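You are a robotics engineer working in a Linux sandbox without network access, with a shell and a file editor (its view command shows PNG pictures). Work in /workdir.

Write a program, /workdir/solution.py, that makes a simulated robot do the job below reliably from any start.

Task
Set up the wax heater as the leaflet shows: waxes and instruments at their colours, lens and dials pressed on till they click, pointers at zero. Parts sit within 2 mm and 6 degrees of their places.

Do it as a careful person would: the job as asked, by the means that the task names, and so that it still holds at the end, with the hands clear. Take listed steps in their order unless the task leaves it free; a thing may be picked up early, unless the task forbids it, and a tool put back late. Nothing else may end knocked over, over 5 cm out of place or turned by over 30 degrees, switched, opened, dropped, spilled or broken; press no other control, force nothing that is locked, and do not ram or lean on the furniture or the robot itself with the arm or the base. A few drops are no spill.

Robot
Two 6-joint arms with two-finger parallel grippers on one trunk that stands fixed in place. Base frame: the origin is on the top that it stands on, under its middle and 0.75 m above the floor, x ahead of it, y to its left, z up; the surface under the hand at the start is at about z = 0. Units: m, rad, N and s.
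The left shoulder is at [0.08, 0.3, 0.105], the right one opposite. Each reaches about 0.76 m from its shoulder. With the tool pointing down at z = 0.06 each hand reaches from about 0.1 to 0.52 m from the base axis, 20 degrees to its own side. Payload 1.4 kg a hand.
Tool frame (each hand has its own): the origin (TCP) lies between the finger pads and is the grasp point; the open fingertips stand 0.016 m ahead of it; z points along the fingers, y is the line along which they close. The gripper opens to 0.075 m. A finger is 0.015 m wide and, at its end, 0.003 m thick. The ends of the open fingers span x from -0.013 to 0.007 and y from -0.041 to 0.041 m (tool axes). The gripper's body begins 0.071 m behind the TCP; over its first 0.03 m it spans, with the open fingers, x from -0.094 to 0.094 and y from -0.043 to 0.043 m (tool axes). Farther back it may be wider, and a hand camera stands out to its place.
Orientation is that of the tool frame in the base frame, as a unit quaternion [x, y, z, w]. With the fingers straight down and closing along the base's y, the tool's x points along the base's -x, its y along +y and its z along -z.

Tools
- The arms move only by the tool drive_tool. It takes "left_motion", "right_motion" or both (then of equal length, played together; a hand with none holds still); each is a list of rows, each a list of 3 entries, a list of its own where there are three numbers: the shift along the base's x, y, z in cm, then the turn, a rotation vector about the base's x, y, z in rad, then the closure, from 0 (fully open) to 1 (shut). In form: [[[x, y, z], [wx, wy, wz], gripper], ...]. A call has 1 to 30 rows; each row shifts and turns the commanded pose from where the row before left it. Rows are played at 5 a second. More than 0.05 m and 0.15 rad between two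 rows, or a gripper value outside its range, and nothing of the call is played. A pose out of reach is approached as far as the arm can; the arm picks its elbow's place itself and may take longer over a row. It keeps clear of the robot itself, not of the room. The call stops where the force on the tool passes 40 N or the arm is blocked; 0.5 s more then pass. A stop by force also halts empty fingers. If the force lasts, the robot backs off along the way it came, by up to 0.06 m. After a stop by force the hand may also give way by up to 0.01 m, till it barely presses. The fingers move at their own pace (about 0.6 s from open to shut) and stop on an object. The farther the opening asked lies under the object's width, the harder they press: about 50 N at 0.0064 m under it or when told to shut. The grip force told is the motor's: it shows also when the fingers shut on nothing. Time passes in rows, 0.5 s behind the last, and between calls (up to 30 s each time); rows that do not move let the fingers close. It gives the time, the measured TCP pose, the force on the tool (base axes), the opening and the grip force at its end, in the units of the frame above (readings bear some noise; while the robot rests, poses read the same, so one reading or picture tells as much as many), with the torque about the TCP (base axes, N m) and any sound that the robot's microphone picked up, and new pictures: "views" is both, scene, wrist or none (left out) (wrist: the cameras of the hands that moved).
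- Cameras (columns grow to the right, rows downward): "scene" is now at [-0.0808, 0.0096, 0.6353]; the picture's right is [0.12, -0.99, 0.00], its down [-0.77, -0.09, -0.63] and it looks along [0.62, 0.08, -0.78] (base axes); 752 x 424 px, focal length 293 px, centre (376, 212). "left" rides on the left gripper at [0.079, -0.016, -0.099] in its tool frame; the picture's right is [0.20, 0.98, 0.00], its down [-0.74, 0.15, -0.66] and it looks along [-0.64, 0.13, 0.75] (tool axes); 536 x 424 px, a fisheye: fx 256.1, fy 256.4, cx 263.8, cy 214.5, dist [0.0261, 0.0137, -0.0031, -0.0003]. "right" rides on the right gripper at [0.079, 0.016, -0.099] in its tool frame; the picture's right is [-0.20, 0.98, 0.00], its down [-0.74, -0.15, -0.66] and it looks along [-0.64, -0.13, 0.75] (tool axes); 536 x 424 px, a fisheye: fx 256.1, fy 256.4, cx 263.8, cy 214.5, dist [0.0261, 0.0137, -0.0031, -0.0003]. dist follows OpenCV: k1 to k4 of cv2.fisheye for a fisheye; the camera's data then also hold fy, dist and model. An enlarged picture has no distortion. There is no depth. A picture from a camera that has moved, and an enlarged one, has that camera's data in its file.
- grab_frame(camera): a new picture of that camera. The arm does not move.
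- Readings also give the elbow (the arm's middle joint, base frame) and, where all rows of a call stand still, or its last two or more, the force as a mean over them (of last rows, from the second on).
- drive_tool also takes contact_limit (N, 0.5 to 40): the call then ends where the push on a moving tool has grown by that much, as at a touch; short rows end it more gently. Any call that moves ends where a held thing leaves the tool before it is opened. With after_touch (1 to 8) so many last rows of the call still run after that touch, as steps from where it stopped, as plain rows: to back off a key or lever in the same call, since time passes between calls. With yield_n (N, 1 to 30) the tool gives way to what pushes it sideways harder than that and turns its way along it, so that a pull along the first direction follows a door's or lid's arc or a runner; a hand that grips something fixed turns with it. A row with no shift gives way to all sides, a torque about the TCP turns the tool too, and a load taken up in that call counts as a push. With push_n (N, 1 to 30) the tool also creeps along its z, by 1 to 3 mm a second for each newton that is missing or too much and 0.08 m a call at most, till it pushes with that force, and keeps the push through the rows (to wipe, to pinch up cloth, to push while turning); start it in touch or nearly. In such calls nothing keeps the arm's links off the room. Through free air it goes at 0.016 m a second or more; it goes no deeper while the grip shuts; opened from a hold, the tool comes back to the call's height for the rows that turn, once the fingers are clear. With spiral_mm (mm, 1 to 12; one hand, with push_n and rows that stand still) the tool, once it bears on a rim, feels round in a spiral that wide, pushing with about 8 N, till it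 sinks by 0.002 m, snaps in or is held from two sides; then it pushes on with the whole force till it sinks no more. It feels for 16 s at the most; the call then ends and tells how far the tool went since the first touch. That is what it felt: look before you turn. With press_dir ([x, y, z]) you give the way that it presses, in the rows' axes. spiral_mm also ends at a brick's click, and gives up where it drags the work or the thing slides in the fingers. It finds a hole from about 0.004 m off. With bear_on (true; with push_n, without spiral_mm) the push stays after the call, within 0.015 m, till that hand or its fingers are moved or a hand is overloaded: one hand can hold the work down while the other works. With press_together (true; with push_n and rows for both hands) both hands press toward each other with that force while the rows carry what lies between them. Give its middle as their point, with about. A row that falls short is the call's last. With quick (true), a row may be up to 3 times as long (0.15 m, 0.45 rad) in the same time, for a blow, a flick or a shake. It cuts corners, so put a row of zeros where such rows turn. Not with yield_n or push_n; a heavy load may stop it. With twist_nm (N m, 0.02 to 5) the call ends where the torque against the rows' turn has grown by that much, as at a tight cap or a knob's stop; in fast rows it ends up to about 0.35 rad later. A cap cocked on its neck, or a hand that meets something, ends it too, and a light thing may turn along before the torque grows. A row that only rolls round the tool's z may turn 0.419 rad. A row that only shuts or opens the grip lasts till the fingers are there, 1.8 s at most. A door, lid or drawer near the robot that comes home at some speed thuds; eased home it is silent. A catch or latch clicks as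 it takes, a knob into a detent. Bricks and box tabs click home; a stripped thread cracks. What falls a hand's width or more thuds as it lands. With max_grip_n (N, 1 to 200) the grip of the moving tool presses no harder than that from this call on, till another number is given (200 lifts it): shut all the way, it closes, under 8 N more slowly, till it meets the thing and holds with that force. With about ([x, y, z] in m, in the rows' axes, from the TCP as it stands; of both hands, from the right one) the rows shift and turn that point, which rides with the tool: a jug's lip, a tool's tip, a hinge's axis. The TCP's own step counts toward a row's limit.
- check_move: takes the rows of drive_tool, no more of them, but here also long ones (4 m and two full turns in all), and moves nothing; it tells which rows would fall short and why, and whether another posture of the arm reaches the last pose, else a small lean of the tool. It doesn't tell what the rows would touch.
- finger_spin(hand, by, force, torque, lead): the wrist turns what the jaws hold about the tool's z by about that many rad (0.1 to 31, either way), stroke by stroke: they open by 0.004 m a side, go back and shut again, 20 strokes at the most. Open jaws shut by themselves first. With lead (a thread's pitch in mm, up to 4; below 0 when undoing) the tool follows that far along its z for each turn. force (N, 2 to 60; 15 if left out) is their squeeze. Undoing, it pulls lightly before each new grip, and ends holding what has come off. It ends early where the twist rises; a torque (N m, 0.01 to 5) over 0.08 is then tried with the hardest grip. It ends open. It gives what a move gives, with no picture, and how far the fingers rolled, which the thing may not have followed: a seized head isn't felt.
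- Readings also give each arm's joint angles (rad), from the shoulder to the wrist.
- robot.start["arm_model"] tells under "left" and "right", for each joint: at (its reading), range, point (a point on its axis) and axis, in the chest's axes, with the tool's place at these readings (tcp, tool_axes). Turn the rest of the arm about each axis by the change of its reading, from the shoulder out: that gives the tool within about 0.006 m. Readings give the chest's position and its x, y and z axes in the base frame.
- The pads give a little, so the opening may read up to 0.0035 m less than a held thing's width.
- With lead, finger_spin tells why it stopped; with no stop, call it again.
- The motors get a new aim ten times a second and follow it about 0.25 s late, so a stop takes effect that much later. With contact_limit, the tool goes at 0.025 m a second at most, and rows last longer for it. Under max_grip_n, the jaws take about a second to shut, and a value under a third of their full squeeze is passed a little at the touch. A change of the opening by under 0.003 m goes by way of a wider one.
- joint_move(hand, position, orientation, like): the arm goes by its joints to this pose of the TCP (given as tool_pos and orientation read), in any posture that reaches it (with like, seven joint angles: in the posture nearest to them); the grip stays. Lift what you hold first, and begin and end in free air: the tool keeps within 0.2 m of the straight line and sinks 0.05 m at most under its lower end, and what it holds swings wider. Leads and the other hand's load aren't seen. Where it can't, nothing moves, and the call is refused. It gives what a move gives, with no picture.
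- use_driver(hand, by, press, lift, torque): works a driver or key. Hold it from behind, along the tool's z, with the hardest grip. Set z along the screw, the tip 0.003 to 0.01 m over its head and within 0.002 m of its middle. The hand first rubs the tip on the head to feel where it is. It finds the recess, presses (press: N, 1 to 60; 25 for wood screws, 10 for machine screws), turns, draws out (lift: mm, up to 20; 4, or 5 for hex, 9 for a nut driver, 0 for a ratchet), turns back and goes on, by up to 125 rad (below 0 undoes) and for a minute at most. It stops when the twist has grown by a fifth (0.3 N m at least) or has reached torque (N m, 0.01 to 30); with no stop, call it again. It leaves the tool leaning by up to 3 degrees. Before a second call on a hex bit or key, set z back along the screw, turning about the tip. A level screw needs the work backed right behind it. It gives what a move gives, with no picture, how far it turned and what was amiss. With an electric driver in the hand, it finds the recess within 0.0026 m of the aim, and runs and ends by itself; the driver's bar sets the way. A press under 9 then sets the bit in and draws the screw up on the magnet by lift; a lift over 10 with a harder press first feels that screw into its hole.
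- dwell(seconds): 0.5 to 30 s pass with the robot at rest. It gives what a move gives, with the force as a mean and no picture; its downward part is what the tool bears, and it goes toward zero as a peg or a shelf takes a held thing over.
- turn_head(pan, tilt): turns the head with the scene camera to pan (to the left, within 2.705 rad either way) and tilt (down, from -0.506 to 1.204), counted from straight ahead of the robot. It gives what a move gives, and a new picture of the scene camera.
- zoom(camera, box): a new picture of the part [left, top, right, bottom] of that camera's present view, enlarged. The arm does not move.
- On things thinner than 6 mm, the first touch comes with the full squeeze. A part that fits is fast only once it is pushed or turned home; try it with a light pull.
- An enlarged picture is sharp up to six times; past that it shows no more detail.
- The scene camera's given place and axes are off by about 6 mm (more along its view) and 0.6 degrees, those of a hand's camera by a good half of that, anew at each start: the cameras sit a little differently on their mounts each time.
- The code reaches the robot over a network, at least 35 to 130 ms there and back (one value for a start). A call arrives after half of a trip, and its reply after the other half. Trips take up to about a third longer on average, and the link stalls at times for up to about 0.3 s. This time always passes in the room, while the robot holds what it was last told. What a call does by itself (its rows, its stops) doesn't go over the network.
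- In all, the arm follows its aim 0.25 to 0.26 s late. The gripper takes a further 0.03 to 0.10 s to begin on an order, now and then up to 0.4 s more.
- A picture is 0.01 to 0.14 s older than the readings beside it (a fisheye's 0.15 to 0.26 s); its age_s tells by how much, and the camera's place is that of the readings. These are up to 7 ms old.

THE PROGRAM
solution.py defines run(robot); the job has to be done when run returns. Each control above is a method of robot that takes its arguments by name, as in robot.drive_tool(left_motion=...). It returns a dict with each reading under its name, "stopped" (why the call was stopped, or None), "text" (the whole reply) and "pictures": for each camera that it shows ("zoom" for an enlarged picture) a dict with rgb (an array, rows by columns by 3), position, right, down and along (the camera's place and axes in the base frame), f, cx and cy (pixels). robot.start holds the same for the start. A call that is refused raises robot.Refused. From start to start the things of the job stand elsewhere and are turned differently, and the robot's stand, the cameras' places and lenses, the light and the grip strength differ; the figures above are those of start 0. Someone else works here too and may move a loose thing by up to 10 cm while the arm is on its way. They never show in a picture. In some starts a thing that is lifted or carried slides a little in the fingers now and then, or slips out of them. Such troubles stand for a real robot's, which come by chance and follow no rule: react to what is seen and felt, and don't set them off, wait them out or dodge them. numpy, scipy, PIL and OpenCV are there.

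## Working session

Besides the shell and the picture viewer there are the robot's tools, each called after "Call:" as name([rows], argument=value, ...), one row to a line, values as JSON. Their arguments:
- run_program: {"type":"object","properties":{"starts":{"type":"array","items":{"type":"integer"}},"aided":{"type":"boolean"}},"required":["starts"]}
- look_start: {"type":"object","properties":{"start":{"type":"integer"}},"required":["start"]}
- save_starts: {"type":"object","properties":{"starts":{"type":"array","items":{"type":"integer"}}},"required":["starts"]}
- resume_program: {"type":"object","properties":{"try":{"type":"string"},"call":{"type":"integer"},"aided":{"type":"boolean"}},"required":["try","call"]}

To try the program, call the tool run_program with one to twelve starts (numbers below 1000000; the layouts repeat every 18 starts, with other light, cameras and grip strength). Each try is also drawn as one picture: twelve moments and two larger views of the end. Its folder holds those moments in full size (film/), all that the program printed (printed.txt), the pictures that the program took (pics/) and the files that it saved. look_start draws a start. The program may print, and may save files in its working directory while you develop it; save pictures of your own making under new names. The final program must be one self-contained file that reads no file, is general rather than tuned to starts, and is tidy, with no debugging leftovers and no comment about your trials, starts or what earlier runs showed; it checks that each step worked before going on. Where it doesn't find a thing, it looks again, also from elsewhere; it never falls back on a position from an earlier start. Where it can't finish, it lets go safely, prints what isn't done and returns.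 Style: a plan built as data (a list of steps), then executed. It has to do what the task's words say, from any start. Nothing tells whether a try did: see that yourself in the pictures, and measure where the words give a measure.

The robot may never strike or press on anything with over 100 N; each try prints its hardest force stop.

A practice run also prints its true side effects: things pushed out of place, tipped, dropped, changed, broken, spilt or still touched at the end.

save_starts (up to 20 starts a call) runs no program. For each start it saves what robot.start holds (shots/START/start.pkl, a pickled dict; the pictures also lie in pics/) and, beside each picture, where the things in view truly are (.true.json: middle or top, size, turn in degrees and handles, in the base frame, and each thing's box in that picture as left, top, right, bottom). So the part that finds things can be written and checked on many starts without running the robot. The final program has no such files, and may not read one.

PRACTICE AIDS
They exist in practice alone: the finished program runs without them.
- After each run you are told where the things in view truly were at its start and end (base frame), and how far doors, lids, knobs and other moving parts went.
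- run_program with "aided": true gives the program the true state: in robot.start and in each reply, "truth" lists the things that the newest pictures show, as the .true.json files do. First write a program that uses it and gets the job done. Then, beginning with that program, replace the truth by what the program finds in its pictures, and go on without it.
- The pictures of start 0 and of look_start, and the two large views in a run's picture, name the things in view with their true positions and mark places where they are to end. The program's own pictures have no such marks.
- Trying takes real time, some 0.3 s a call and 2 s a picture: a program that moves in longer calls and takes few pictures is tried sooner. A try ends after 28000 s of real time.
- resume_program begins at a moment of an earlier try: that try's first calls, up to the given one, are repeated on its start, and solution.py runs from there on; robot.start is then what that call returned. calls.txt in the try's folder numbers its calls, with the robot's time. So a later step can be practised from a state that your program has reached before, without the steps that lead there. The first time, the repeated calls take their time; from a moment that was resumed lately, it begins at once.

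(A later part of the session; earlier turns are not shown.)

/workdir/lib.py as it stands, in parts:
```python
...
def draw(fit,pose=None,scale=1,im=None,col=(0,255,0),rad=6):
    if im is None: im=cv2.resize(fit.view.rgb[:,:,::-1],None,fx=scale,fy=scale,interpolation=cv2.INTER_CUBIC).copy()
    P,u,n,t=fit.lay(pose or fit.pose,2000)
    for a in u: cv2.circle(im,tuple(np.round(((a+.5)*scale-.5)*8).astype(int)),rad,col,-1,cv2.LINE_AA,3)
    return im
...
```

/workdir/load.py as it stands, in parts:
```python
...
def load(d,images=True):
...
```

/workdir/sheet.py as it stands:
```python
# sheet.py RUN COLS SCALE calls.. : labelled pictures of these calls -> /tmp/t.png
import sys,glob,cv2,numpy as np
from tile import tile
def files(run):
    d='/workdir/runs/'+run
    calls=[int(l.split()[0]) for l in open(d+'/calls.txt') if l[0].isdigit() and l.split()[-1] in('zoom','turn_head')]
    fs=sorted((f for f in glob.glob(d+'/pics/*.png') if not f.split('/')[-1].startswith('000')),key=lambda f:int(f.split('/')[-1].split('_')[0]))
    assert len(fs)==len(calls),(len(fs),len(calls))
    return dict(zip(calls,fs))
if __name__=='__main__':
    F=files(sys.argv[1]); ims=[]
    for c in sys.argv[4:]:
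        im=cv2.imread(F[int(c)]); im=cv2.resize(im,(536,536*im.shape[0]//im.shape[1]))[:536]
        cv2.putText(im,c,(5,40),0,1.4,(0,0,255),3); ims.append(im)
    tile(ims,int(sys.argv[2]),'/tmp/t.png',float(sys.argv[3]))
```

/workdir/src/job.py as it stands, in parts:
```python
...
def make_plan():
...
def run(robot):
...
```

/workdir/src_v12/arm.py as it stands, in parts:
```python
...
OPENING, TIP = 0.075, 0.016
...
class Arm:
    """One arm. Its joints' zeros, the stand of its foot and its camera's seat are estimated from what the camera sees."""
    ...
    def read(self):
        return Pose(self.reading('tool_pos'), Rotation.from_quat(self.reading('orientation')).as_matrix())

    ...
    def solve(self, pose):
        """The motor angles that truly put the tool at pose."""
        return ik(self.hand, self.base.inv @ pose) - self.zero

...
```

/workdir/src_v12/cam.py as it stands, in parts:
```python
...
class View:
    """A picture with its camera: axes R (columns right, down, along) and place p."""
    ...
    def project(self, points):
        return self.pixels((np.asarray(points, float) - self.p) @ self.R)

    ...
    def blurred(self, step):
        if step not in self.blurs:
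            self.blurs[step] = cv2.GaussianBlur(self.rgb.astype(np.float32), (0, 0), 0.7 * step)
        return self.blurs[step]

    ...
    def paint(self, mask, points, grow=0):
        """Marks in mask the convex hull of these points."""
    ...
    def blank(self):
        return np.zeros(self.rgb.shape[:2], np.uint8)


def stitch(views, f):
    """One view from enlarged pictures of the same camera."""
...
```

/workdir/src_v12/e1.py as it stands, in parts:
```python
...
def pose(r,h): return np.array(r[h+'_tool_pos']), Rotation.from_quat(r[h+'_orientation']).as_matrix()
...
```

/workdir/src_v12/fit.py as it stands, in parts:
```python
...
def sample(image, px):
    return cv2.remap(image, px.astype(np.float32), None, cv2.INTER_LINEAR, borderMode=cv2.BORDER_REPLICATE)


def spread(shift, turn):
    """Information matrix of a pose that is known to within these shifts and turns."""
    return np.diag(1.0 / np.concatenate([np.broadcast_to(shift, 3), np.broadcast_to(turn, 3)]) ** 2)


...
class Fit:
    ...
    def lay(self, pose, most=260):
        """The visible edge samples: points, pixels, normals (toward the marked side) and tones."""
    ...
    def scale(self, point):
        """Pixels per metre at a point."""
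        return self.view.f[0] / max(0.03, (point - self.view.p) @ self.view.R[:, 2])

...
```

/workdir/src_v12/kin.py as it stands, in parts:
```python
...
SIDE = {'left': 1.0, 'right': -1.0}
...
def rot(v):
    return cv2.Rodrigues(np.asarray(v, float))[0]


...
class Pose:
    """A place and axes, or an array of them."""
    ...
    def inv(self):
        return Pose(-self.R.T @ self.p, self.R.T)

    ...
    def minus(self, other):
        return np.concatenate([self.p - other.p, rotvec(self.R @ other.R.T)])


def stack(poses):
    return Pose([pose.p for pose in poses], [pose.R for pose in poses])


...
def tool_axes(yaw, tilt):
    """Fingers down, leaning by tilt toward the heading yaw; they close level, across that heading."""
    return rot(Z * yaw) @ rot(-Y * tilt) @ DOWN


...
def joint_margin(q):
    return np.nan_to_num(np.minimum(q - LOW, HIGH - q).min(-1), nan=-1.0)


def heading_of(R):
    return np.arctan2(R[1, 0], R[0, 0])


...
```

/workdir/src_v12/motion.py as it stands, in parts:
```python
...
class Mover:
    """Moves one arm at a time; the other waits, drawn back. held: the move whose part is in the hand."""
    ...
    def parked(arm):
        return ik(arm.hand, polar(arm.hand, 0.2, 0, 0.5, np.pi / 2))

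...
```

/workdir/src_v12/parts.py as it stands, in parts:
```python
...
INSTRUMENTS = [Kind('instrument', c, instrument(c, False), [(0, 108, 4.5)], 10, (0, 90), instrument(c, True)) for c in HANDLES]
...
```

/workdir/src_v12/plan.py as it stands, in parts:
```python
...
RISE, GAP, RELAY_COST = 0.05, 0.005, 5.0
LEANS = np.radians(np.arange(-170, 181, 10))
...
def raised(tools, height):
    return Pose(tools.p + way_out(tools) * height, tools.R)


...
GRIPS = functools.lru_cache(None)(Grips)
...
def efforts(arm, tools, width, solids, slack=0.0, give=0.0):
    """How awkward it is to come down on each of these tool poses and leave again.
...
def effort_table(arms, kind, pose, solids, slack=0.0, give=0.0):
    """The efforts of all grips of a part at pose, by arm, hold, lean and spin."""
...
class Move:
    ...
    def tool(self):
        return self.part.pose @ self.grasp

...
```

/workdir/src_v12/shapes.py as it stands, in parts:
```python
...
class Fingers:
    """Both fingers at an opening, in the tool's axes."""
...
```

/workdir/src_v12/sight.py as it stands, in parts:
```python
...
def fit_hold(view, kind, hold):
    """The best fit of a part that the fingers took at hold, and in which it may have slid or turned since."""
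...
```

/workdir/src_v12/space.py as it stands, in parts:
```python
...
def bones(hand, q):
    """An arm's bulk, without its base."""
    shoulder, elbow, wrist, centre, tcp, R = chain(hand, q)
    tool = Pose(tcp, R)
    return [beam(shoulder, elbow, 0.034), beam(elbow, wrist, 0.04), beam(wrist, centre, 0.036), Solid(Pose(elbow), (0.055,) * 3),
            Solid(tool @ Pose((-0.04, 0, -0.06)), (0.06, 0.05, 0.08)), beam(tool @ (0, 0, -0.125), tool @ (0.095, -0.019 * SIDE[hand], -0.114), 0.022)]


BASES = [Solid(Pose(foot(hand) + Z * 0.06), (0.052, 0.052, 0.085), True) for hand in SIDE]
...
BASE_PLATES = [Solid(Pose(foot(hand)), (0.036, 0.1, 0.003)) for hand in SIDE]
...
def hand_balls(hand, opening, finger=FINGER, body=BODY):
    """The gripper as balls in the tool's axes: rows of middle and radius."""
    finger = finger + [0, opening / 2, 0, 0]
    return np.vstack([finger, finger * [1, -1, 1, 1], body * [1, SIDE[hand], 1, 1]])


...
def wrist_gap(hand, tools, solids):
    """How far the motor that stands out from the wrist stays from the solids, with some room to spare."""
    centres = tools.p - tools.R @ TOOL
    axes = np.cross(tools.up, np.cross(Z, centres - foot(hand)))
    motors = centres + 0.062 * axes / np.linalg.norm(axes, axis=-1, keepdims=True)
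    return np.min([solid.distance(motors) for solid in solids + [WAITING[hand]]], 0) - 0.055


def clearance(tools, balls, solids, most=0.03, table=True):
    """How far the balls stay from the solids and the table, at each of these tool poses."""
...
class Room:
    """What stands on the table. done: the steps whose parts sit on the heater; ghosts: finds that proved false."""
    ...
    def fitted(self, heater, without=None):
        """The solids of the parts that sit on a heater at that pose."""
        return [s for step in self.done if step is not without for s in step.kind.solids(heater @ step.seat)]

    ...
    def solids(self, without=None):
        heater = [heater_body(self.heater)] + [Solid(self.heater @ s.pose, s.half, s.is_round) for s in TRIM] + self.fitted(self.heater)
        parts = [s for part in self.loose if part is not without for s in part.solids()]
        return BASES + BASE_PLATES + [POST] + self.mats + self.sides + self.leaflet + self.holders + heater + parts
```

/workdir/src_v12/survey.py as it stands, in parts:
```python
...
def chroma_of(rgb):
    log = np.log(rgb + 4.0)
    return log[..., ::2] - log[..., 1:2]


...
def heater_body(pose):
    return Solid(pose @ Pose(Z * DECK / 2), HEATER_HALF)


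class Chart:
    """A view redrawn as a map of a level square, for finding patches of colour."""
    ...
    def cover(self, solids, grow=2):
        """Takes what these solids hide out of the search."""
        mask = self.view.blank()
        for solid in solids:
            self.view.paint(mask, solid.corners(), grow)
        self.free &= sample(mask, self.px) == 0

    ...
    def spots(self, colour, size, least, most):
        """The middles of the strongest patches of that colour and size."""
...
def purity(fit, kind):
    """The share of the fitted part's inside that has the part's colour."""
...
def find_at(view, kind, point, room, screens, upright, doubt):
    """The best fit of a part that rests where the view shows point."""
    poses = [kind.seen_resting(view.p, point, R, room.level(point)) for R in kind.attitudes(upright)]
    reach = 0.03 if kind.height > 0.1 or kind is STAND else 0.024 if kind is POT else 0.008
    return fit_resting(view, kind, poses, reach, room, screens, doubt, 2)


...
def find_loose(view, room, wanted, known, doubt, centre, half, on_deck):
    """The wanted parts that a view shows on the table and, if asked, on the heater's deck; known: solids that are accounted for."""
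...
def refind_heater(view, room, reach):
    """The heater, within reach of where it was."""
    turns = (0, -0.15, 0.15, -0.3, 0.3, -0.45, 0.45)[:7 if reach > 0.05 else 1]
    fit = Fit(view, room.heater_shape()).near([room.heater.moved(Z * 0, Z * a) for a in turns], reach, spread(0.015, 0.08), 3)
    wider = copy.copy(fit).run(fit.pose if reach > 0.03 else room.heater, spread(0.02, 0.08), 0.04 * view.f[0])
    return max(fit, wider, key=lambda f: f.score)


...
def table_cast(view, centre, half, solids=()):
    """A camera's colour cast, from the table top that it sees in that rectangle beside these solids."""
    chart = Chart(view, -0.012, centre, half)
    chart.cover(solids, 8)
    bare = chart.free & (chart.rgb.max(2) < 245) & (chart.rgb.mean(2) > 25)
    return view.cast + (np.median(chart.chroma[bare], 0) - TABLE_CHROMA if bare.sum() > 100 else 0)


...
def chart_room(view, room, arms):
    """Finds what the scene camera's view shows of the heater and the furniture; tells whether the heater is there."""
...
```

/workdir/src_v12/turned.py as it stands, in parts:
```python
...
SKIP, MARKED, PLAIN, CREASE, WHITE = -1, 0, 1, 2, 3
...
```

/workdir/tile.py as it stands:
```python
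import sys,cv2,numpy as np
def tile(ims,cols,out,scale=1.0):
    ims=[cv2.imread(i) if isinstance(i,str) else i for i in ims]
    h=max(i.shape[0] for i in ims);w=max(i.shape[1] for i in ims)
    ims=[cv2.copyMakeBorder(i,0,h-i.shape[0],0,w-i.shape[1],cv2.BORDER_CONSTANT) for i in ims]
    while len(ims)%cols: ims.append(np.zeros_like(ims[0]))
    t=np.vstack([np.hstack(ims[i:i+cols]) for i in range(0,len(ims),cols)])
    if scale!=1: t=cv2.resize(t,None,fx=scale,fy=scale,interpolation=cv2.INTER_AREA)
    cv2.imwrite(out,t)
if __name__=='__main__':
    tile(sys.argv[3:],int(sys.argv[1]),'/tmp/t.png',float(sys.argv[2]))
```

```bash
cd /workdir && cat src/motion.py; cat mock.py | head -30
```

```text
# ---------------------------------------------------------------- moving
class Trouble(Exception):
    """Something went otherwise than planned."""


SHAKE = np.outer([20, -17, 14, -11, 9, -7, 5, 0], [1, 1, -1, 1, 1, 1]) / 1000
GRIP_FORCE, FIRM_GRIP_FORCE = 22, 45


class Mover:
    """Moves one arm at a time; the other waits, drawn back. held: the move whose part is in the hand."""

    def __init__(self, robot):
        self.link = Link(robot)
        self.arms = [Arm(self.link, hand) for hand in SIDE]
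        self.room = Room()
        self.busy, self.held = None, None

    @staticmethod
    def parked(arm):
        return ik(arm.hand, polar(arm.hand, 0.2, 0, 0.5, np.pi / 2))

    @staticmethod
    def check(stopped):
        if stopped:
            raise Trouble(stopped)

    def use(self, arm):
        if self.busy not in (None, arm):
            self.park()
        self.busy = arm

    def way(self, arm, goal):
        """A path through free air to these motor angles that the robot lets the arm take, or None."""
        self.use(arm)
        balls = hand_balls(arm.hand, arm.reading('grip_width'))
        if self.held:
            balls = np.vstack([balls, np.pad(self.held.hold @ self.held.part.kind.hull[::3], ((0, 0), (0, 1)))])
        for least in (0, 4, 5, 6):
            path = route(arm, goal, balls, self.room.solids(), least)
            if not self.is_near(arm, tools_along(arm, [arm.motors()] + path)) or arm.reaches(path):
                return path
        return None

    def travel(self, arm, goal):
        path = self.way(arm, goal)
        self.check(arm.follow(path, rest=2) if path else 'no way there')

    def hover(self, arm, tool, height):
        """Takes the tool to that height above a pose, or as near to it as the arm reaches."""
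        goals = arm.solve(stack([raised(tool, height * share) for share in (1, 0.8, 0.6)]))
        if joint_margin(goals).max() < 0:
            raise Trouble('out of reach')
        self.travel(arm, goals[np.argmax(joint_margin(goals) >= 0)])

    def park(self):
        if self.busy:
            self.travel(self.busy, self.parked(self.busy))
        self.busy = None

    @staticmethod
    def is_near(arm, tools):
        """Whether the hand comes near the robot itself at any of these poses."""
        return clearance(tools, hand_balls(arm.hand, 0.05), COLUMNS, 0.055, False).min() < 0.055

    def allows(self, arm, tool, span, spare=0.003):
        """Whether the robot lets the fingers come down around span at a tool pose, and at one by spare nearer to itself."""
        column = min(COLUMNS[:-1], key=lambda solid: solid.distance(tool.p))
        ways = stack([raised(tool, h).moved(unit((column.pose.p - tool.p) * [1, 1, 0]) * spare) for h in (RISE, 0.02, -0.002)])
        if not self.is_near(arm, ways):
            return True
        self.use(arm)
        self.spread_to(arm, span + 2 * GAP)
        goals = arm.solve(ways)
        return joint_margin(goals).min() > -0.03 and arm.reaches([vias(arm, arm.motors())[-1], vias(arm, goals[0])[-1], *goals])

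    @staticmethod
    def line(arm, tool):
        """Motor angles along the straight way from the present command to a tool pose."""
        start = arm.tool(arm.command)
        d = tool.minus(start)
        n = 1 + int(np.linalg.norm(d[:3]) / 0.02)
        path = arm.solve(stack([start.moved(d[:3] * k / n, d[3:] * k / n) for k in range(1, n + 1)]))
        if joint_margin(path).min() < -0.03:
            raise Trouble('out of reach')
        return list(path)

    def shift(self, arm, way, pace=0.008):
        self.check(arm.follow(self.line(arm, arm.tool(arm.command).moved(way)), pace))

    def settle(self, arm, tool, tolerance=0.001, shake=SHAKE):
        """Goes straight to a tool pose. A fading shake at the end lets the joints slip through their friction."""
        path, trim = self.line(arm, tool), np.zeros(6)
        for _ in range(4):
            stopped = arm.follow(path[:-1] + list(path[-1] + trim + shake), pace=0.02)
            if stopped == 'out of reach':
                shake = shake / 2
            else:
                self.check(stopped)
            miss = tool.minus(arm.tool())[:3]
            say('  settle', miss * 1000)
            if np.linalg.norm(miss[:2]) < 0.004 and miss[2] > -0.003 or arm.rests < 3:
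                arm.rest()
            if np.linalg.norm(miss * [1, 1, 0.6]) < tolerance:
                return
            path, trim = path[-1:], trim + np.clip(0.5 * (path[-1] - arm.motors()), -0.005, 0.005) * (arm.rests > 3)
        if np.linalg.norm(miss) > 0.005:
            raise Trouble('the hand is held up')

    @staticmethod
    def open_to(arm, opening, force=GRIP_FORCE):
        arm.closure = float(np.clip(1 - opening / OPENING, 0, 1))
        arm.follow([arm.motors(arm.command)], max_grip_n=force)

    def spread_to(self, arm, opening):
        """Sets the empty fingers, unless they stand about so already."""
        if abs(arm.reading('grip_width') - min(opening, OPENING)) > 0.003:
            self.open_to(arm, opening)

    def withdraw(self, arm, height=RISE):
        """Lifts the hand straight up, as far as it can."""
        for share in (1, 0.8, 0.6, 0.3):
            goal = raised(arm.tool(), height * share)
            if joint_margin(arm.solve(goal)) > 0 and joint_margin(arm.solve(arm.tool(arm.command))) > -0.03:
                return arm.follow(self.line(arm, goal), pace=0.015, rest=2)
        return arm.follow([arm.motors() - [0, 0.12, 0, 0, 0, 0]], pace=0.015)

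    def holds(self):
        """Whether the fingers' opening still tells of the part."""
        return self.held is not None and -0.005 < self.held.arm.reading('grip_width') - self.held.width < 0.004
import sys,pickle,json,runpy,os,numpy as np
sys.path.insert(0,'/workdir/src')
from kin import *
class Mock:
    class Refused(Exception): pass
    def __init__(s,n):
        s.start=pickle.load(open(f'/workdir/shots/{n}/start.pkl','rb')); s.start['truth']=json.load(open(f'/workdir/shots/{n}/pics/000_scene.true.json'))['things']
        s.P={h:[np.array(s.start[h+'_tool_pos']),Rotation.from_quat(s.start[h+'_orientation']).as_matrix()] for h in SIDE}; s.t=0
    def rep(s):
        r=dict(s.start); r['clock']=s.t; r['pictures']=dict(r['pictures']); r['pictures']['zoom']=r['pictures']['scene']
        for h,(p,R) in s.P.items():
            r[h+'_tool_pos']=list(p); r[h+'_orientation']=list(Rotation.from_matrix(R).as_quat())
            q=ik(h,p,R); r[h+'_joint angles']=list(np.insert(q,2,0))
        return r
    def drive_tool(s,**kw):
        for h in SIDE:
            m=kw.get(h+'_motion')
            if not m: continue
            assert len(m)<=30
            for d,w,g in m:
                assert np.linalg.norm(d)<=5 and np.linalg.norm(w)<=0.15 and 0<=g<=1
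                s.P[h][0]=s.P[h][0]+np.array(d)/100; s.P[h][1]=rot(w)@s.P[h][1]
                if joint_margin(ik(h,*s.P[h]))<0: print('OUT OF REACH',h,s.P[h][0])
            n=len(m)
        s.t+=0.5+0.2*n
        return s.rep()
    def __getattr__(s,n): return lambda **kw: s.rep()
if __name__=='__main__':
    os.chdir('/tmp')
    for n in sys.argv[1:]:
```

```bash
cd /workdir && cat > t_159.py <<'E'
import json,sheet,pickle
F=sheet.files('036_start159')
def pic(f):
    d=json.load(open(f[:-3]+'json')); d['rgb']=cv2.imread(f)[:,:,::-1].copy(); return d
def V(c): return View(pic(F[c]))
plan=make_plan()
class L: pass
def mkarm(hand):
    import mock
    l=L(); l.last=pickle.load(open('/workdir/shots/15/start.pkl','rb')); return Arm(l,hand)
arms=[mkarm(h) for h in SIDE]; arm=arms[1]
room=Room(); bn=[b for a in arms for b in bones(a.hand,Mover.parked(a))]
view=stitch([V(c) for c in range(9,15)],900); print(chart_room(view,room,bn),room.heater.p,np.degrees(heading_of(room.heater.R)))
print('leaflet',room.leaflet[0].pose.p)
room.done=plan[:-1]
kind=INSTRUMENTS[2]
def wrist(c,arm,width):
    v=V(c); v.read=Pose(v.p,v.R)@arm.given_mount.inv; v.tool=v.read; v.mask=v.blank()
    v.cast=np.zeros(2)
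    for finger in Fingers(width).both: v.paint(v.mask,v.tool@finger.rings.reshape(-1,3),2+0.006*v.f[0])
    return v
E
cat > t_159a.py <<'E'
exec(open('t_159.py').read())
seat=room.heater@plan[-1].seat
g=GRIPS(kind)
for give in (0,0.001,0.0015,0.003):
    T=effort_table([arm],kind,seat,room.solids(),0,give)[0]
    print('give',give,'finite per hold/lean',{(h,int(np.degrees(LEANS[l]).round())):(int(np.isfinite(T[h,l]).sum()),round(T[h,l].min(),1)) for h in range(3) for l in range(36) if np.isfinite(T[h,l]).any()})
ims=[]
for c in (582,586):
  for h in (0,1,2):
    v=wrist(c,arm,0.008)
    l=int(np.argmin(abs(LEANS-np.radians(30)))); taken=g.tools[h,l,0].inv
    f=fit_hold(v,kind,taken); hold=v.tool.inv@f.pose
    print(c,h,round(f.score,2),round(f.cover,2),hold.minus(taken)*1000, 'up',f.pose.up)
    if h==1: ims.append(draw(f))
v=wrist(583,arm,0.008)
for reach in (0.01,0.11):
    f=refind_heater(v,room,reach); print('heater',f.score,f.seen,f.pose.minus(room.heater)*1000); ims.append(draw(f))
tile(ims,4,'/tmp/t.png',0.7)
E
time python3 py.py t_159a.py
```

```text
Traceback (most recent call last):
  File "/workdir/py.py", line 1, in <module>
    import sys; sys.path.insert(0,"/workdir"); exec(open(sys.argv[1]).read())
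                                               ~~~~^^^^^^^^^^^^^^^^^^^^^^^^^^
  File "<string>", line 1, in <module>
  File "<string>", line 6, in <module>
NameError: name 'make_plan' is not defined

real	0m0.245s
user	0m0.307s
sys	0m0.040s
```

```bash
cd /workdir && sed -i '1i from lib import *' t_159.py && time python3 py.py t_159a.py
```

```text
True [0.3991 0.0671 0.    ] -83.33309360942422
leaflet [0.58   0.0373 0.1399]
give 0 finite per hold/lean {(0, -50): (1, np.float64(6.9)), (0, -40): (1, np.float64(4.0)), (0, -30): (1, np.float64(3.4)), (0, 40): (5, np.float64(1.8)), (0, 50): (7, np.float64(2.6)), (0, 60): (8, np.float64(3.7)), (1, -50): (2, np.float64(6.0)), (1, -40): (1, np.float64(4.0)), (1, -30): (1, np.float64(3.3)), (1, 30): (1, np.float64(6.4)), (1, 40): (7, np.float64(1.7)), (1, 50): (7, np.float64(2.5)), (1, 60): (8, np.float64(3.6)), (2, -50): (2, np.float64(5.4)), (2, -40): (2, np.float64(4.0)), (2, -30): (1, np.float64(3.3)), (2, 40): (6, np.float64(1.7)), (2, 50): (8, np.float64(2.5)), (2, 60): (8, np.float64(3.6))}
give 0.001 finite per hold/lean {(0, -50): (1, np.float64(5.8)), (0, -40): (2, np.float64(4.0)), (0, -30): (1, np.float64(3.4)), (0, 40): (6, np.float64(1.7)), (0, 50): (8, np.float64(2.6)), (0, 60): (8, np.float64(3.7)), (1, -50): (2, np.float64(5.6)), (1, -40): (2, np.float64(4.0)), (1, -30): (1, np.float64(3.3)), (1, 30): (2, np.float64(4.6)), (1, 40): (7, np.float64(1.7)), (1, 50): (8, np.float64(2.5)), (1, 60): (8, np.float64(3.6)), (2, -50): (2, np.float64(4.3)), (2, -40): (2, np.float64(4.0)), (2, -30): (1, np.float64(3.3)), (2, 30): (1, np.float64(5.3)), (2, 40): (6, np.float64(1.7)), (2, 50): (8, np.float64(2.5)), (2, 60): (9, np.float64(3.6))}
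give 0.0015 finite per hold/lean {(0, -50): (1, np.float64(5.7)), (0, -40): (2, np.float64(4.0)), (0, -30): (1, np.float64(3.4)), (0, 30): (1, np.float64(5.5)), (0, 40): (6, np.float64(1.7)), (0, 50): (8, np.float64(2.6)), (0, 60): (8, np.float64(3.7)), (1, -50): (2, np.float64(4.9)), (1, -40): (2, np.float64(4.0)), (1, -30): (1, np.float64(3.3)), (1, 30): (2, np.float64(4.0)), (1, 40): (7, np.float64(1.7)), (1, 50): (8, np.float64(2.5)), (1, 60): (8, np.float64(3.6)), (2, -50): (2, np.float64(4.0)), (2, -40): (2, np.float64(4.0)), (2, -30): (1, np.float64(3.3)), (2, 30): (1, np.float64(5.1)), (2, 40): (7, np.float64(1.7)), (2, 50): (8, np.float64(2.5)), (2, 60): (9, np.float64(3.6))}
give 0.003 finite per hold/lean {(0, -50): (1, np.float64(5.6)), (0, -40): (2, np.float64(4.0)), (0, -30): (1, np.float64(3.3)), (0, 30): (1, np.float64(3.5)), (0, 40): (6, np.float64(1.7)), (0, 50): (8, np.float64(2.5)), (0, 60): (8, np.float64(3.6)), (1, -50): (2, np.float64(3.8)), (1, -40): (2, np.float64(4.0)), (1, -30): (1, np.float64(3.3)), (1, 30): (2, np.float64(2.8)), (1, 40): (7, np.float64(1.6)), (1, 50): (8, np.float64(2.5)), (1, 60): (8, np.float64(3.6)), (2, -50): (2, np.float64(3.3)), (2, -40): (2, np.float64(4.0)), (2, -30): (1, np.float64(3.3)), (2, 30): (2, np.float64(4.9)), (2, 40): (7, np.float64(1.6)), (2, 50): (8, np.float64(2.5)), (2, 60): (9, np.float64(3.6))}
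582 0 0.67 0.65 [  -0.3757   -2.7353    1.9446   20.108  -142.7544   -9.624 ] up [-0.1179 -0.0842  0.9895]
582 1 0.71 0.69 [ 0.995  -1.9487 -5.5819 -1.3571  1.7646  0.7844] up [ 0.0128 -0.0191  0.9997]
582 2 0.71 0.68 [  -9.666    -3.7822    0.5405   15.1287 -141.3585   -7.3381] up [-0.1136 -0.0878  0.9896]
586 0 0.63 0.63 [ 2.1821 -2.3003  0.6056  1.5287 -9.8269 -0.8773] up [ 0.0358 -0.0007  0.9994]
586 1 0.68 0.65 [ 1.1385 -1.8794 -5.7567 -1.169  -9.7805  0.6688] up [ 0.0376 -0.0031  0.9993]
586 2 0.65 0.63 [  -8.4937   -3.9182    4.9683   12.9524 -137.1989   -6.3559] up [-0.0744 -0.0654  0.9951]
heater 0.8569983555981897 0.4382716049382716 [ -2.9518  -3.3711   8.3964  16.4888  14.0483 -13.7503]
heater 0.5688505663578265 0.4727272727272727 [  1.376    5.124    0.1275   9.5356 -58.7472 -16.8713]
real	0m6.837s
user	0m6.160s
sys	0m1.114s
```

```bash
cd /workdir && cat > t_159b.py <<'E'
exec(open('t_159.py').read())
for first in (451,462,593):
    view=stitch([V(c) for c in range(first,first+6)],900); print(first,chart_room(view,room,bn),room.heater.p,'leaflet',room.leaflet[0].pose.p,np.degrees(heading_of(room.leaflet[1].pose.R)))
chart=Chart(view,0.004); body=heater_body(room.heater); fitted=room.fitted(room.heater)
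chart.cover([body]+fitted+BASES+BASE_PLATES+room.leaflet[:1]+bn)
ims=[]
def crop(f):
    im=draw(f); u=f.view.project(f.pose@kind.middle).astype(int); return cv2.resize(im[max(0,u[1]-130):u[1]+130,max(0,u[0]-130):u[0]+130],(400,400))
for p in chart.spots(kind.colour,kind.blot,0.2,4):
    for up in (True,False):
        f=find_at(view,kind,p,room,[body]+fitted,up,0.001); print(p,up,round(f.score,2),f.pose@kind.middle,f.pose.up,f.is_level); ims.append(crop(f))
print([(p.score,p.middle,p.pose.up) for p in find_loose(view,room,{kind:1},bn,0.001,(0.36,0),(0.38,0.9),True)])
tile(ims,4,'/tmp/t.png',0.8)
E
time python3 py.py t_159b.py
```

```text
True [0.3991 0.0671 0.    ] -83.33309360942422
leaflet [0.58   0.0373 0.1399]
451 True [0.3991 0.0671 0.    ] leaflet [0.58   0.0372 0.1399] -0.32799356025637344
462 True [0.3991 0.0671 0.    ] leaflet [0.58   0.0372 0.1399] -0.32418506787220164
593 True [0.3991 0.0671 0.    ] leaflet [0.5801 0.0372 0.1399] -0.35434134313769033
[0.228 0.046 0.016] True 0.45 [0.2021 0.0414 0.0539] [ 0.0013 -0.0003  1.    ] True
[0.228 0.046 0.016] False 0.31 [0.2195 0.0436 0.0045] [0.992  0.126  0.0003] True
[]
real	0m10.337s
user	0m10.203s
sys	0m1.412s
```

View /tmp/t.png

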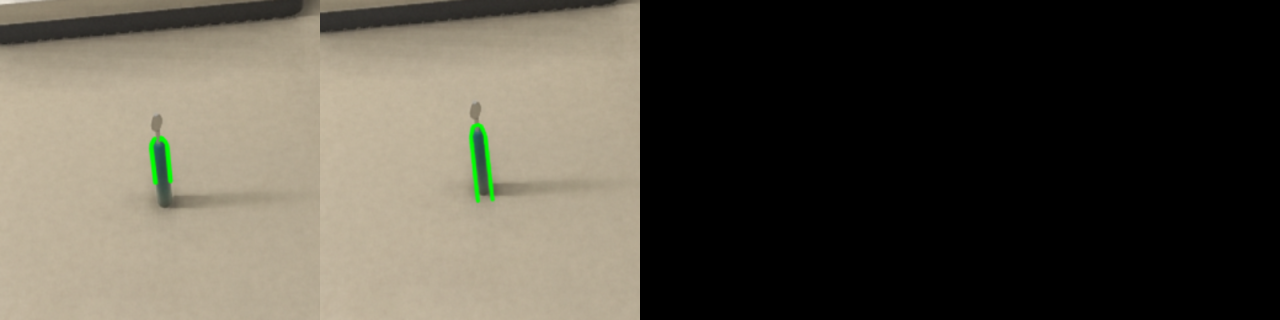

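```bash
cd /workdir && grep -n "CHROMA\b.*=\|def hue_tone" -A4 src/shapes.py | head -30; cat > t_159c.py <<'E'
exec(open('t_159.py').read())
view=stitch([V(c) for c in range(593,599)],900); chart_room(view,room,bn)
body=heater_body(room.heater); fitted=room.fitted(room.heater)
P=np.array([0.2021,0.0414,0.054]); ims=[]
def crop(f):
    im=draw(f); u=f.view.project(f.pose@kind.middle).astype(int); return cv2.resize(im[max(0,u[1]-130):u[1]+130,max(0,u[0]-130):u[0]+130],(400,400))
def parts(f):
    _,u,n,t=f.lay(f.pose); m=(t==f.tones[MARKED]).all(1); ins=sample(f.view.blurred(1),(u+n*0.002*f.scale(f.pose.p))[m][None])[0]
    raw=copy.copy(f).run(f.pose,spread(0.001,0.01),2)
    return 'score %.2f raw %.2f pur %.2f seen %.2f'%(f.score,raw.score,purity(f,kind),f.seen),np.median(chroma_of(ins)-f.view.cast,0),np.median(ins,0),f.pose@kind.middle,f.pose.up[2]
print('head',parts(find_at(view,kind,P,room,[body]+fitted,True,0.001)))
view0=stitch([V(c) for c in range(462,468)],900); chart_room(view0,room,bn)
print('head, holder',parts(find_at(view0,kind,np.array([0.455,-0.14,0.062]),room,[body]+fitted,True,0.001)))
last=max(F)
for c,a in ((602,0),(647,0),(621,1),(last,1)):
    v=wrist(c,arms[a],0.02); v.cast=table_cast(v,P[:2],(0.1,0.1),[body]+room.mats+BASES)
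    ch=Chart(v,0.004,P[:2],(0.16,0.16)); ch.cover([body]+fitted+BASES+BASE_PLATES)
    sp=ch.spots(kind.colour,kind.blot,0.2,4); print(c,v.cast,sp)
    for p in sp[:1] or [P]:
        for up in (True,False):
            f=find_at(v,kind,p,room,[body],up,0.002); print('  ',up,parts(f)); ims.append(crop(f))
tile(ims,4,'/tmp/t.png',0.8)
E
time python3 py.py t_159c.py
```

```text
99:CHROMA = {'red': (0.97, -0.08), 'pink': (0.41, 0.10), 'blue': (-0.55, 0.56), 'green': (-0.60, -0.50),
100-          'amber': (0.45, -1.5), 'orange': (0.75, -0.95), 'purple': (0.45, 0.8), 'teal': (-1.1, 0.0)}
101:TABLE_CHROMA, STEEL_CHROMA = np.array([0.075, -0.16]), np.array([-0.005, 0.02])
102-WAXES, HANDLES = ('red', 'pink', 'blue', 'green'), ('orange', 'purple', 'teal')
103-RING_X, RING_TOP = (-0.036, 0.0, 0.036), 0.030
104-
105-
True [0.3991 0.0671 0.    ] -83.33309360942422
leaflet [0.58   0.0373 0.1399]
head ('score 0.45 raw 0.87 pur 0.21 seen 1.00', array([-0.3825, -0.0915]), array([55.6751, 88.251 , 81.6615], dtype=float32), array([0.2021, 0.0414, 0.0539]), np.float64(0.9999990711013865))
head, holder ('score 0.96 raw 0.96 pur 0.99 seen 1.00', array([-0.7541,  0.0025]), array([37.8899, 85.0416, 89.6318], dtype=float32), array([ 0.4543, -0.1398,  0.0619]), np.float64(0.9999998318454804))
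602 [ 0.068  -0.0452] [array([0.2121, 0.0614, 0.016 ])]
   True ('score 0.73 raw 0.88 pur 0.52 seen 1.00', array([-0.4639, -0.0524]), array([62.4667, 97.2296, 87.4726], dtype=float32), array([0.2195, 0.0679, 0.0531]), np.float64(0.999129681753511))
   False ('score 0.21 raw 0.37 pur 0.26 seen 1.00', array([-0.1123, -0.1078]), array([ 96.83  , 100.1469,  89.2506], dtype=float32), array([0.2183, 0.0694, 0.0046]), np.float64(0.0020186291192688536))
647 [ 0.0638 -0.0346] [array([0.2121, 0.1094, 0.016 ]), array([0.2141, 0.0994, 0.016 ])]
   True ('score 0.23 raw 0.76 pur 0.00 seen 1.00', array([-0.2606, -0.1203]), array([58.4027, 71.4509, 59.8486], dtype=float32), array([0.2107, 0.0738, 0.0527]), np.float64(0.9997158010184258))
   False ('score 0.32 raw 0.56 pur 0.27 seen 1.00', array([-0.313, -0.107]), array([56.1578, 68.5938, 57.594 ], dtype=float32), array([0.2128, 0.1096, 0.0056]), np.float64(-0.0003475890951675904))
621 [-0.0419  0.0277] [array([0.2201, 0.0614, 0.016 ])]
   True ('score 0.25 raw 0.65 pur 0.21 seen 0.50', array([-0.3674, -0.1009]), array([47.9545, 78.0926, 72.2157], dtype=float32), array([0.2019, 0.0417, 0.0545]), np.float64(0.9997078588259738))
   False ('score 0.16 raw 0.56 pur 0.25 seen 0.59', array([-0.397 , -0.0847]), array([47.696 , 79.4118, 75.0039], dtype=float32), array([ 0.2288,  0.0712, -0.0226]), np.float64(-0.4173018337593826))
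1418 [-0.0429  0.0253] [array([0.1781, 0.0614, 0.016 ]), array([0.1861, 0.0534, 0.016 ])]
   True ('score 0.59 raw 0.80 pur 0.44 seen 1.00', array([-0.4753, -0.0819]), array([41.5342, 75.1443, 69.5208], dtype=float32), array([0.1997, 0.0421, 0.0543]), np.float64(0.999863872245505))
   False ('score 0.27 raw 0.33 pur 0.39 seen 1.00', array([-0.4065, -0.0987]), array([45.235 , 73.7791, 68.1058], dtype=float32), array([0.1796, 0.0601, 0.007 ]), np.float64(0.0020981757474855508))
real	0m18.757s
user	0m7.577s
sys	0m11.989s
```

View /tmp/t.png

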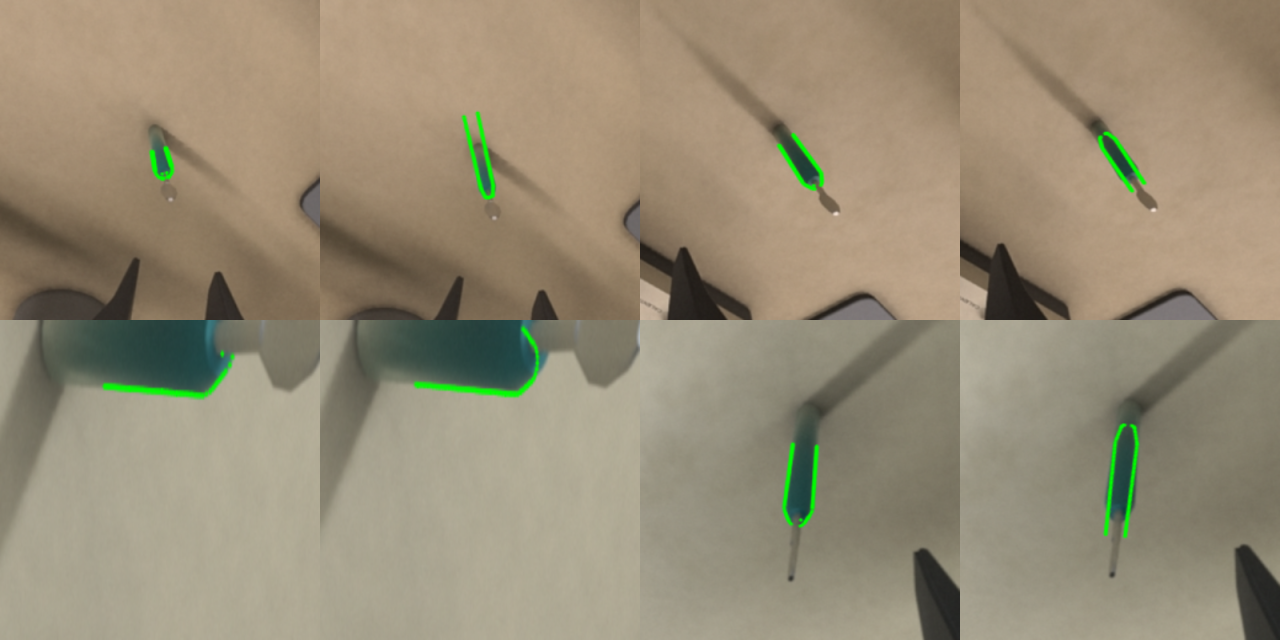

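```bash
cd /workdir && cat > t_159d.py <<'E'
exec(open('t_159.py').read())
seat=room.heater@plan[-1].seat; g=GRIPS(kind); S=room.solids()
names=['base']*3+['plate']*2+['post']+['mat']*2+['side']*2+['leaflet','prop']+['heater']*5+['fit']*99
for lean in (26,28,30,32):
    R=tool_axes(0,np.radians(lean)); hold=Pose(np.array([0,0,0.052])-R[:,2]*(TIP-0.01),R).inv
    tools=stack([seat@Pose(Z*0,rot(Z*a)) for a in np.arange(48)*np.pi/24])@hold.inv
    m=np.minimum(*(joint_margin(arm.solve(raised(tools,h))) for h in (0,RISE)))
    balls=hand_balls('right',0.009+2*GAP); cost=efforts(arm,tools,0.009,S,0,0.0015)
    print('lean',lean)
    for i in np.flatnonzero(m>-0.05):
        out=[]
        for h in (0,0.02,RISE):
            c=[clearance(raised(tools[[i]],h),balls,[s],0.03)[0] for s in S]; k=np.argmin(c); out.append('%5.1f %s%d'%(c[k]*1000,names[k],k))
        print('  ',i,'joint %.3f'%m[i],out,'wrist %.0f'%(1000*wrist_gap('right',tools[[i]],S)[0]),'cost %.1f'%cost[i])
E
python3 py.py t_159d.py; python3 sheet.py 036_start159 5 0.55 $(awk '$1>=425 && $1<=490 && $NF=="zoom" && !($1>450 && $1<457) && !($1>461 && $1<468){print $1}' runs/036_start159/calls.txt)
```

```text
True [0.3991 0.0671 0.    ] -83.33309360942422
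leaflet [0.58   0.0373 0.1399]
lean 26
lean 28
   16 joint -0.027 [' -0.6 fit43', '  6.2 fit43', ' 13.6 fit43'] wrist 93 cost inf
   17 joint -0.027 [' -1.2 fit43', '  4.1 fit43', ' 13.1 fit43'] wrist 94 cost inf
lean 30
   13 joint -0.028 ['  0.8 fit43', '  7.6 fit43', ' 16.3 fit43'] wrist 88 cost inf
   14 joint 0.071 [' -0.1 fit43', '  8.2 fit43', ' 15.8 fit43'] wrist 90 cost 6.4
   15 joint 0.125 [' -0.1 fit43', '  8.4 fit43', ' 14.6 fit43'] wrist 92 cost 5.2
   16 joint 0.149 ['  0.8 fit43', '  6.4 fit43', ' 13.7 fit43'] wrist 93 cost 4.0
   17 joint 0.150 [' -1.1 fit43', '  4.7 fit43', ' 13.3 fit43'] wrist 95 cost inf
   18 joint 0.125 [' -2.7 fit43', '  3.8 fit43', ' 13.4 fit43'] wrist 96 cost inf
   19 joint 0.072 [' -2.6 fit43', '  3.9 fit43', ' 13.9 fit43'] wrist 92 cost inf
   20 joint -0.025 [' -0.9 fit43', '  4.9 fit43', ' 14.9 fit43'] wrist 85 cost inf
lean 32
   12 joint 0.012 ['  1.8 fit43', '  7.4 fit43', ' 16.0 fit43'] wrist 86 cost inf
   13 joint 0.135 ['  0.7 fit43', '  7.9 fit43', ' 16.3 fit43'] wrist 88 cost 4.2
   14 joint 0.210 ['  0.4 fit43', '  8.9 fit43', ' 15.9 fit43'] wrist 91 cost 3.8
   15 joint 0.255 ['  1.0 fit43', '  8.7 fit43', ' 14.7 fit43'] wrist 92 cost 3.1
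   16 joint 0.276 ['  1.4 fit43', '  6.7 fit43', ' 13.9 fit43'] wrist 94 cost 2.9
   17 joint 0.277 [' -0.6 fit43', '  5.4 fit43', ' 13.6 fit43'] wrist 95 cost 5.5
   18 joint 0.256 [' -1.5 fit43', '  4.9 fit43', ' 13.7 fit43'] wrist 97 cost inf
   19 joint 0.211 [' -0.9 fit43', '  5.2 fit43', ' 14.2 fit43'] wrist 95 cost inf
   20 joint 0.137 ['  0.9 fit43', '  6.4 fit43', ' 15.2 fit43'] wrist 88 cost 4.1
   21 joint 0.015 ['  3.6 fit43', '  8.2 fit43', ' 16.5 fit43'] wrist 79 cost inf
```

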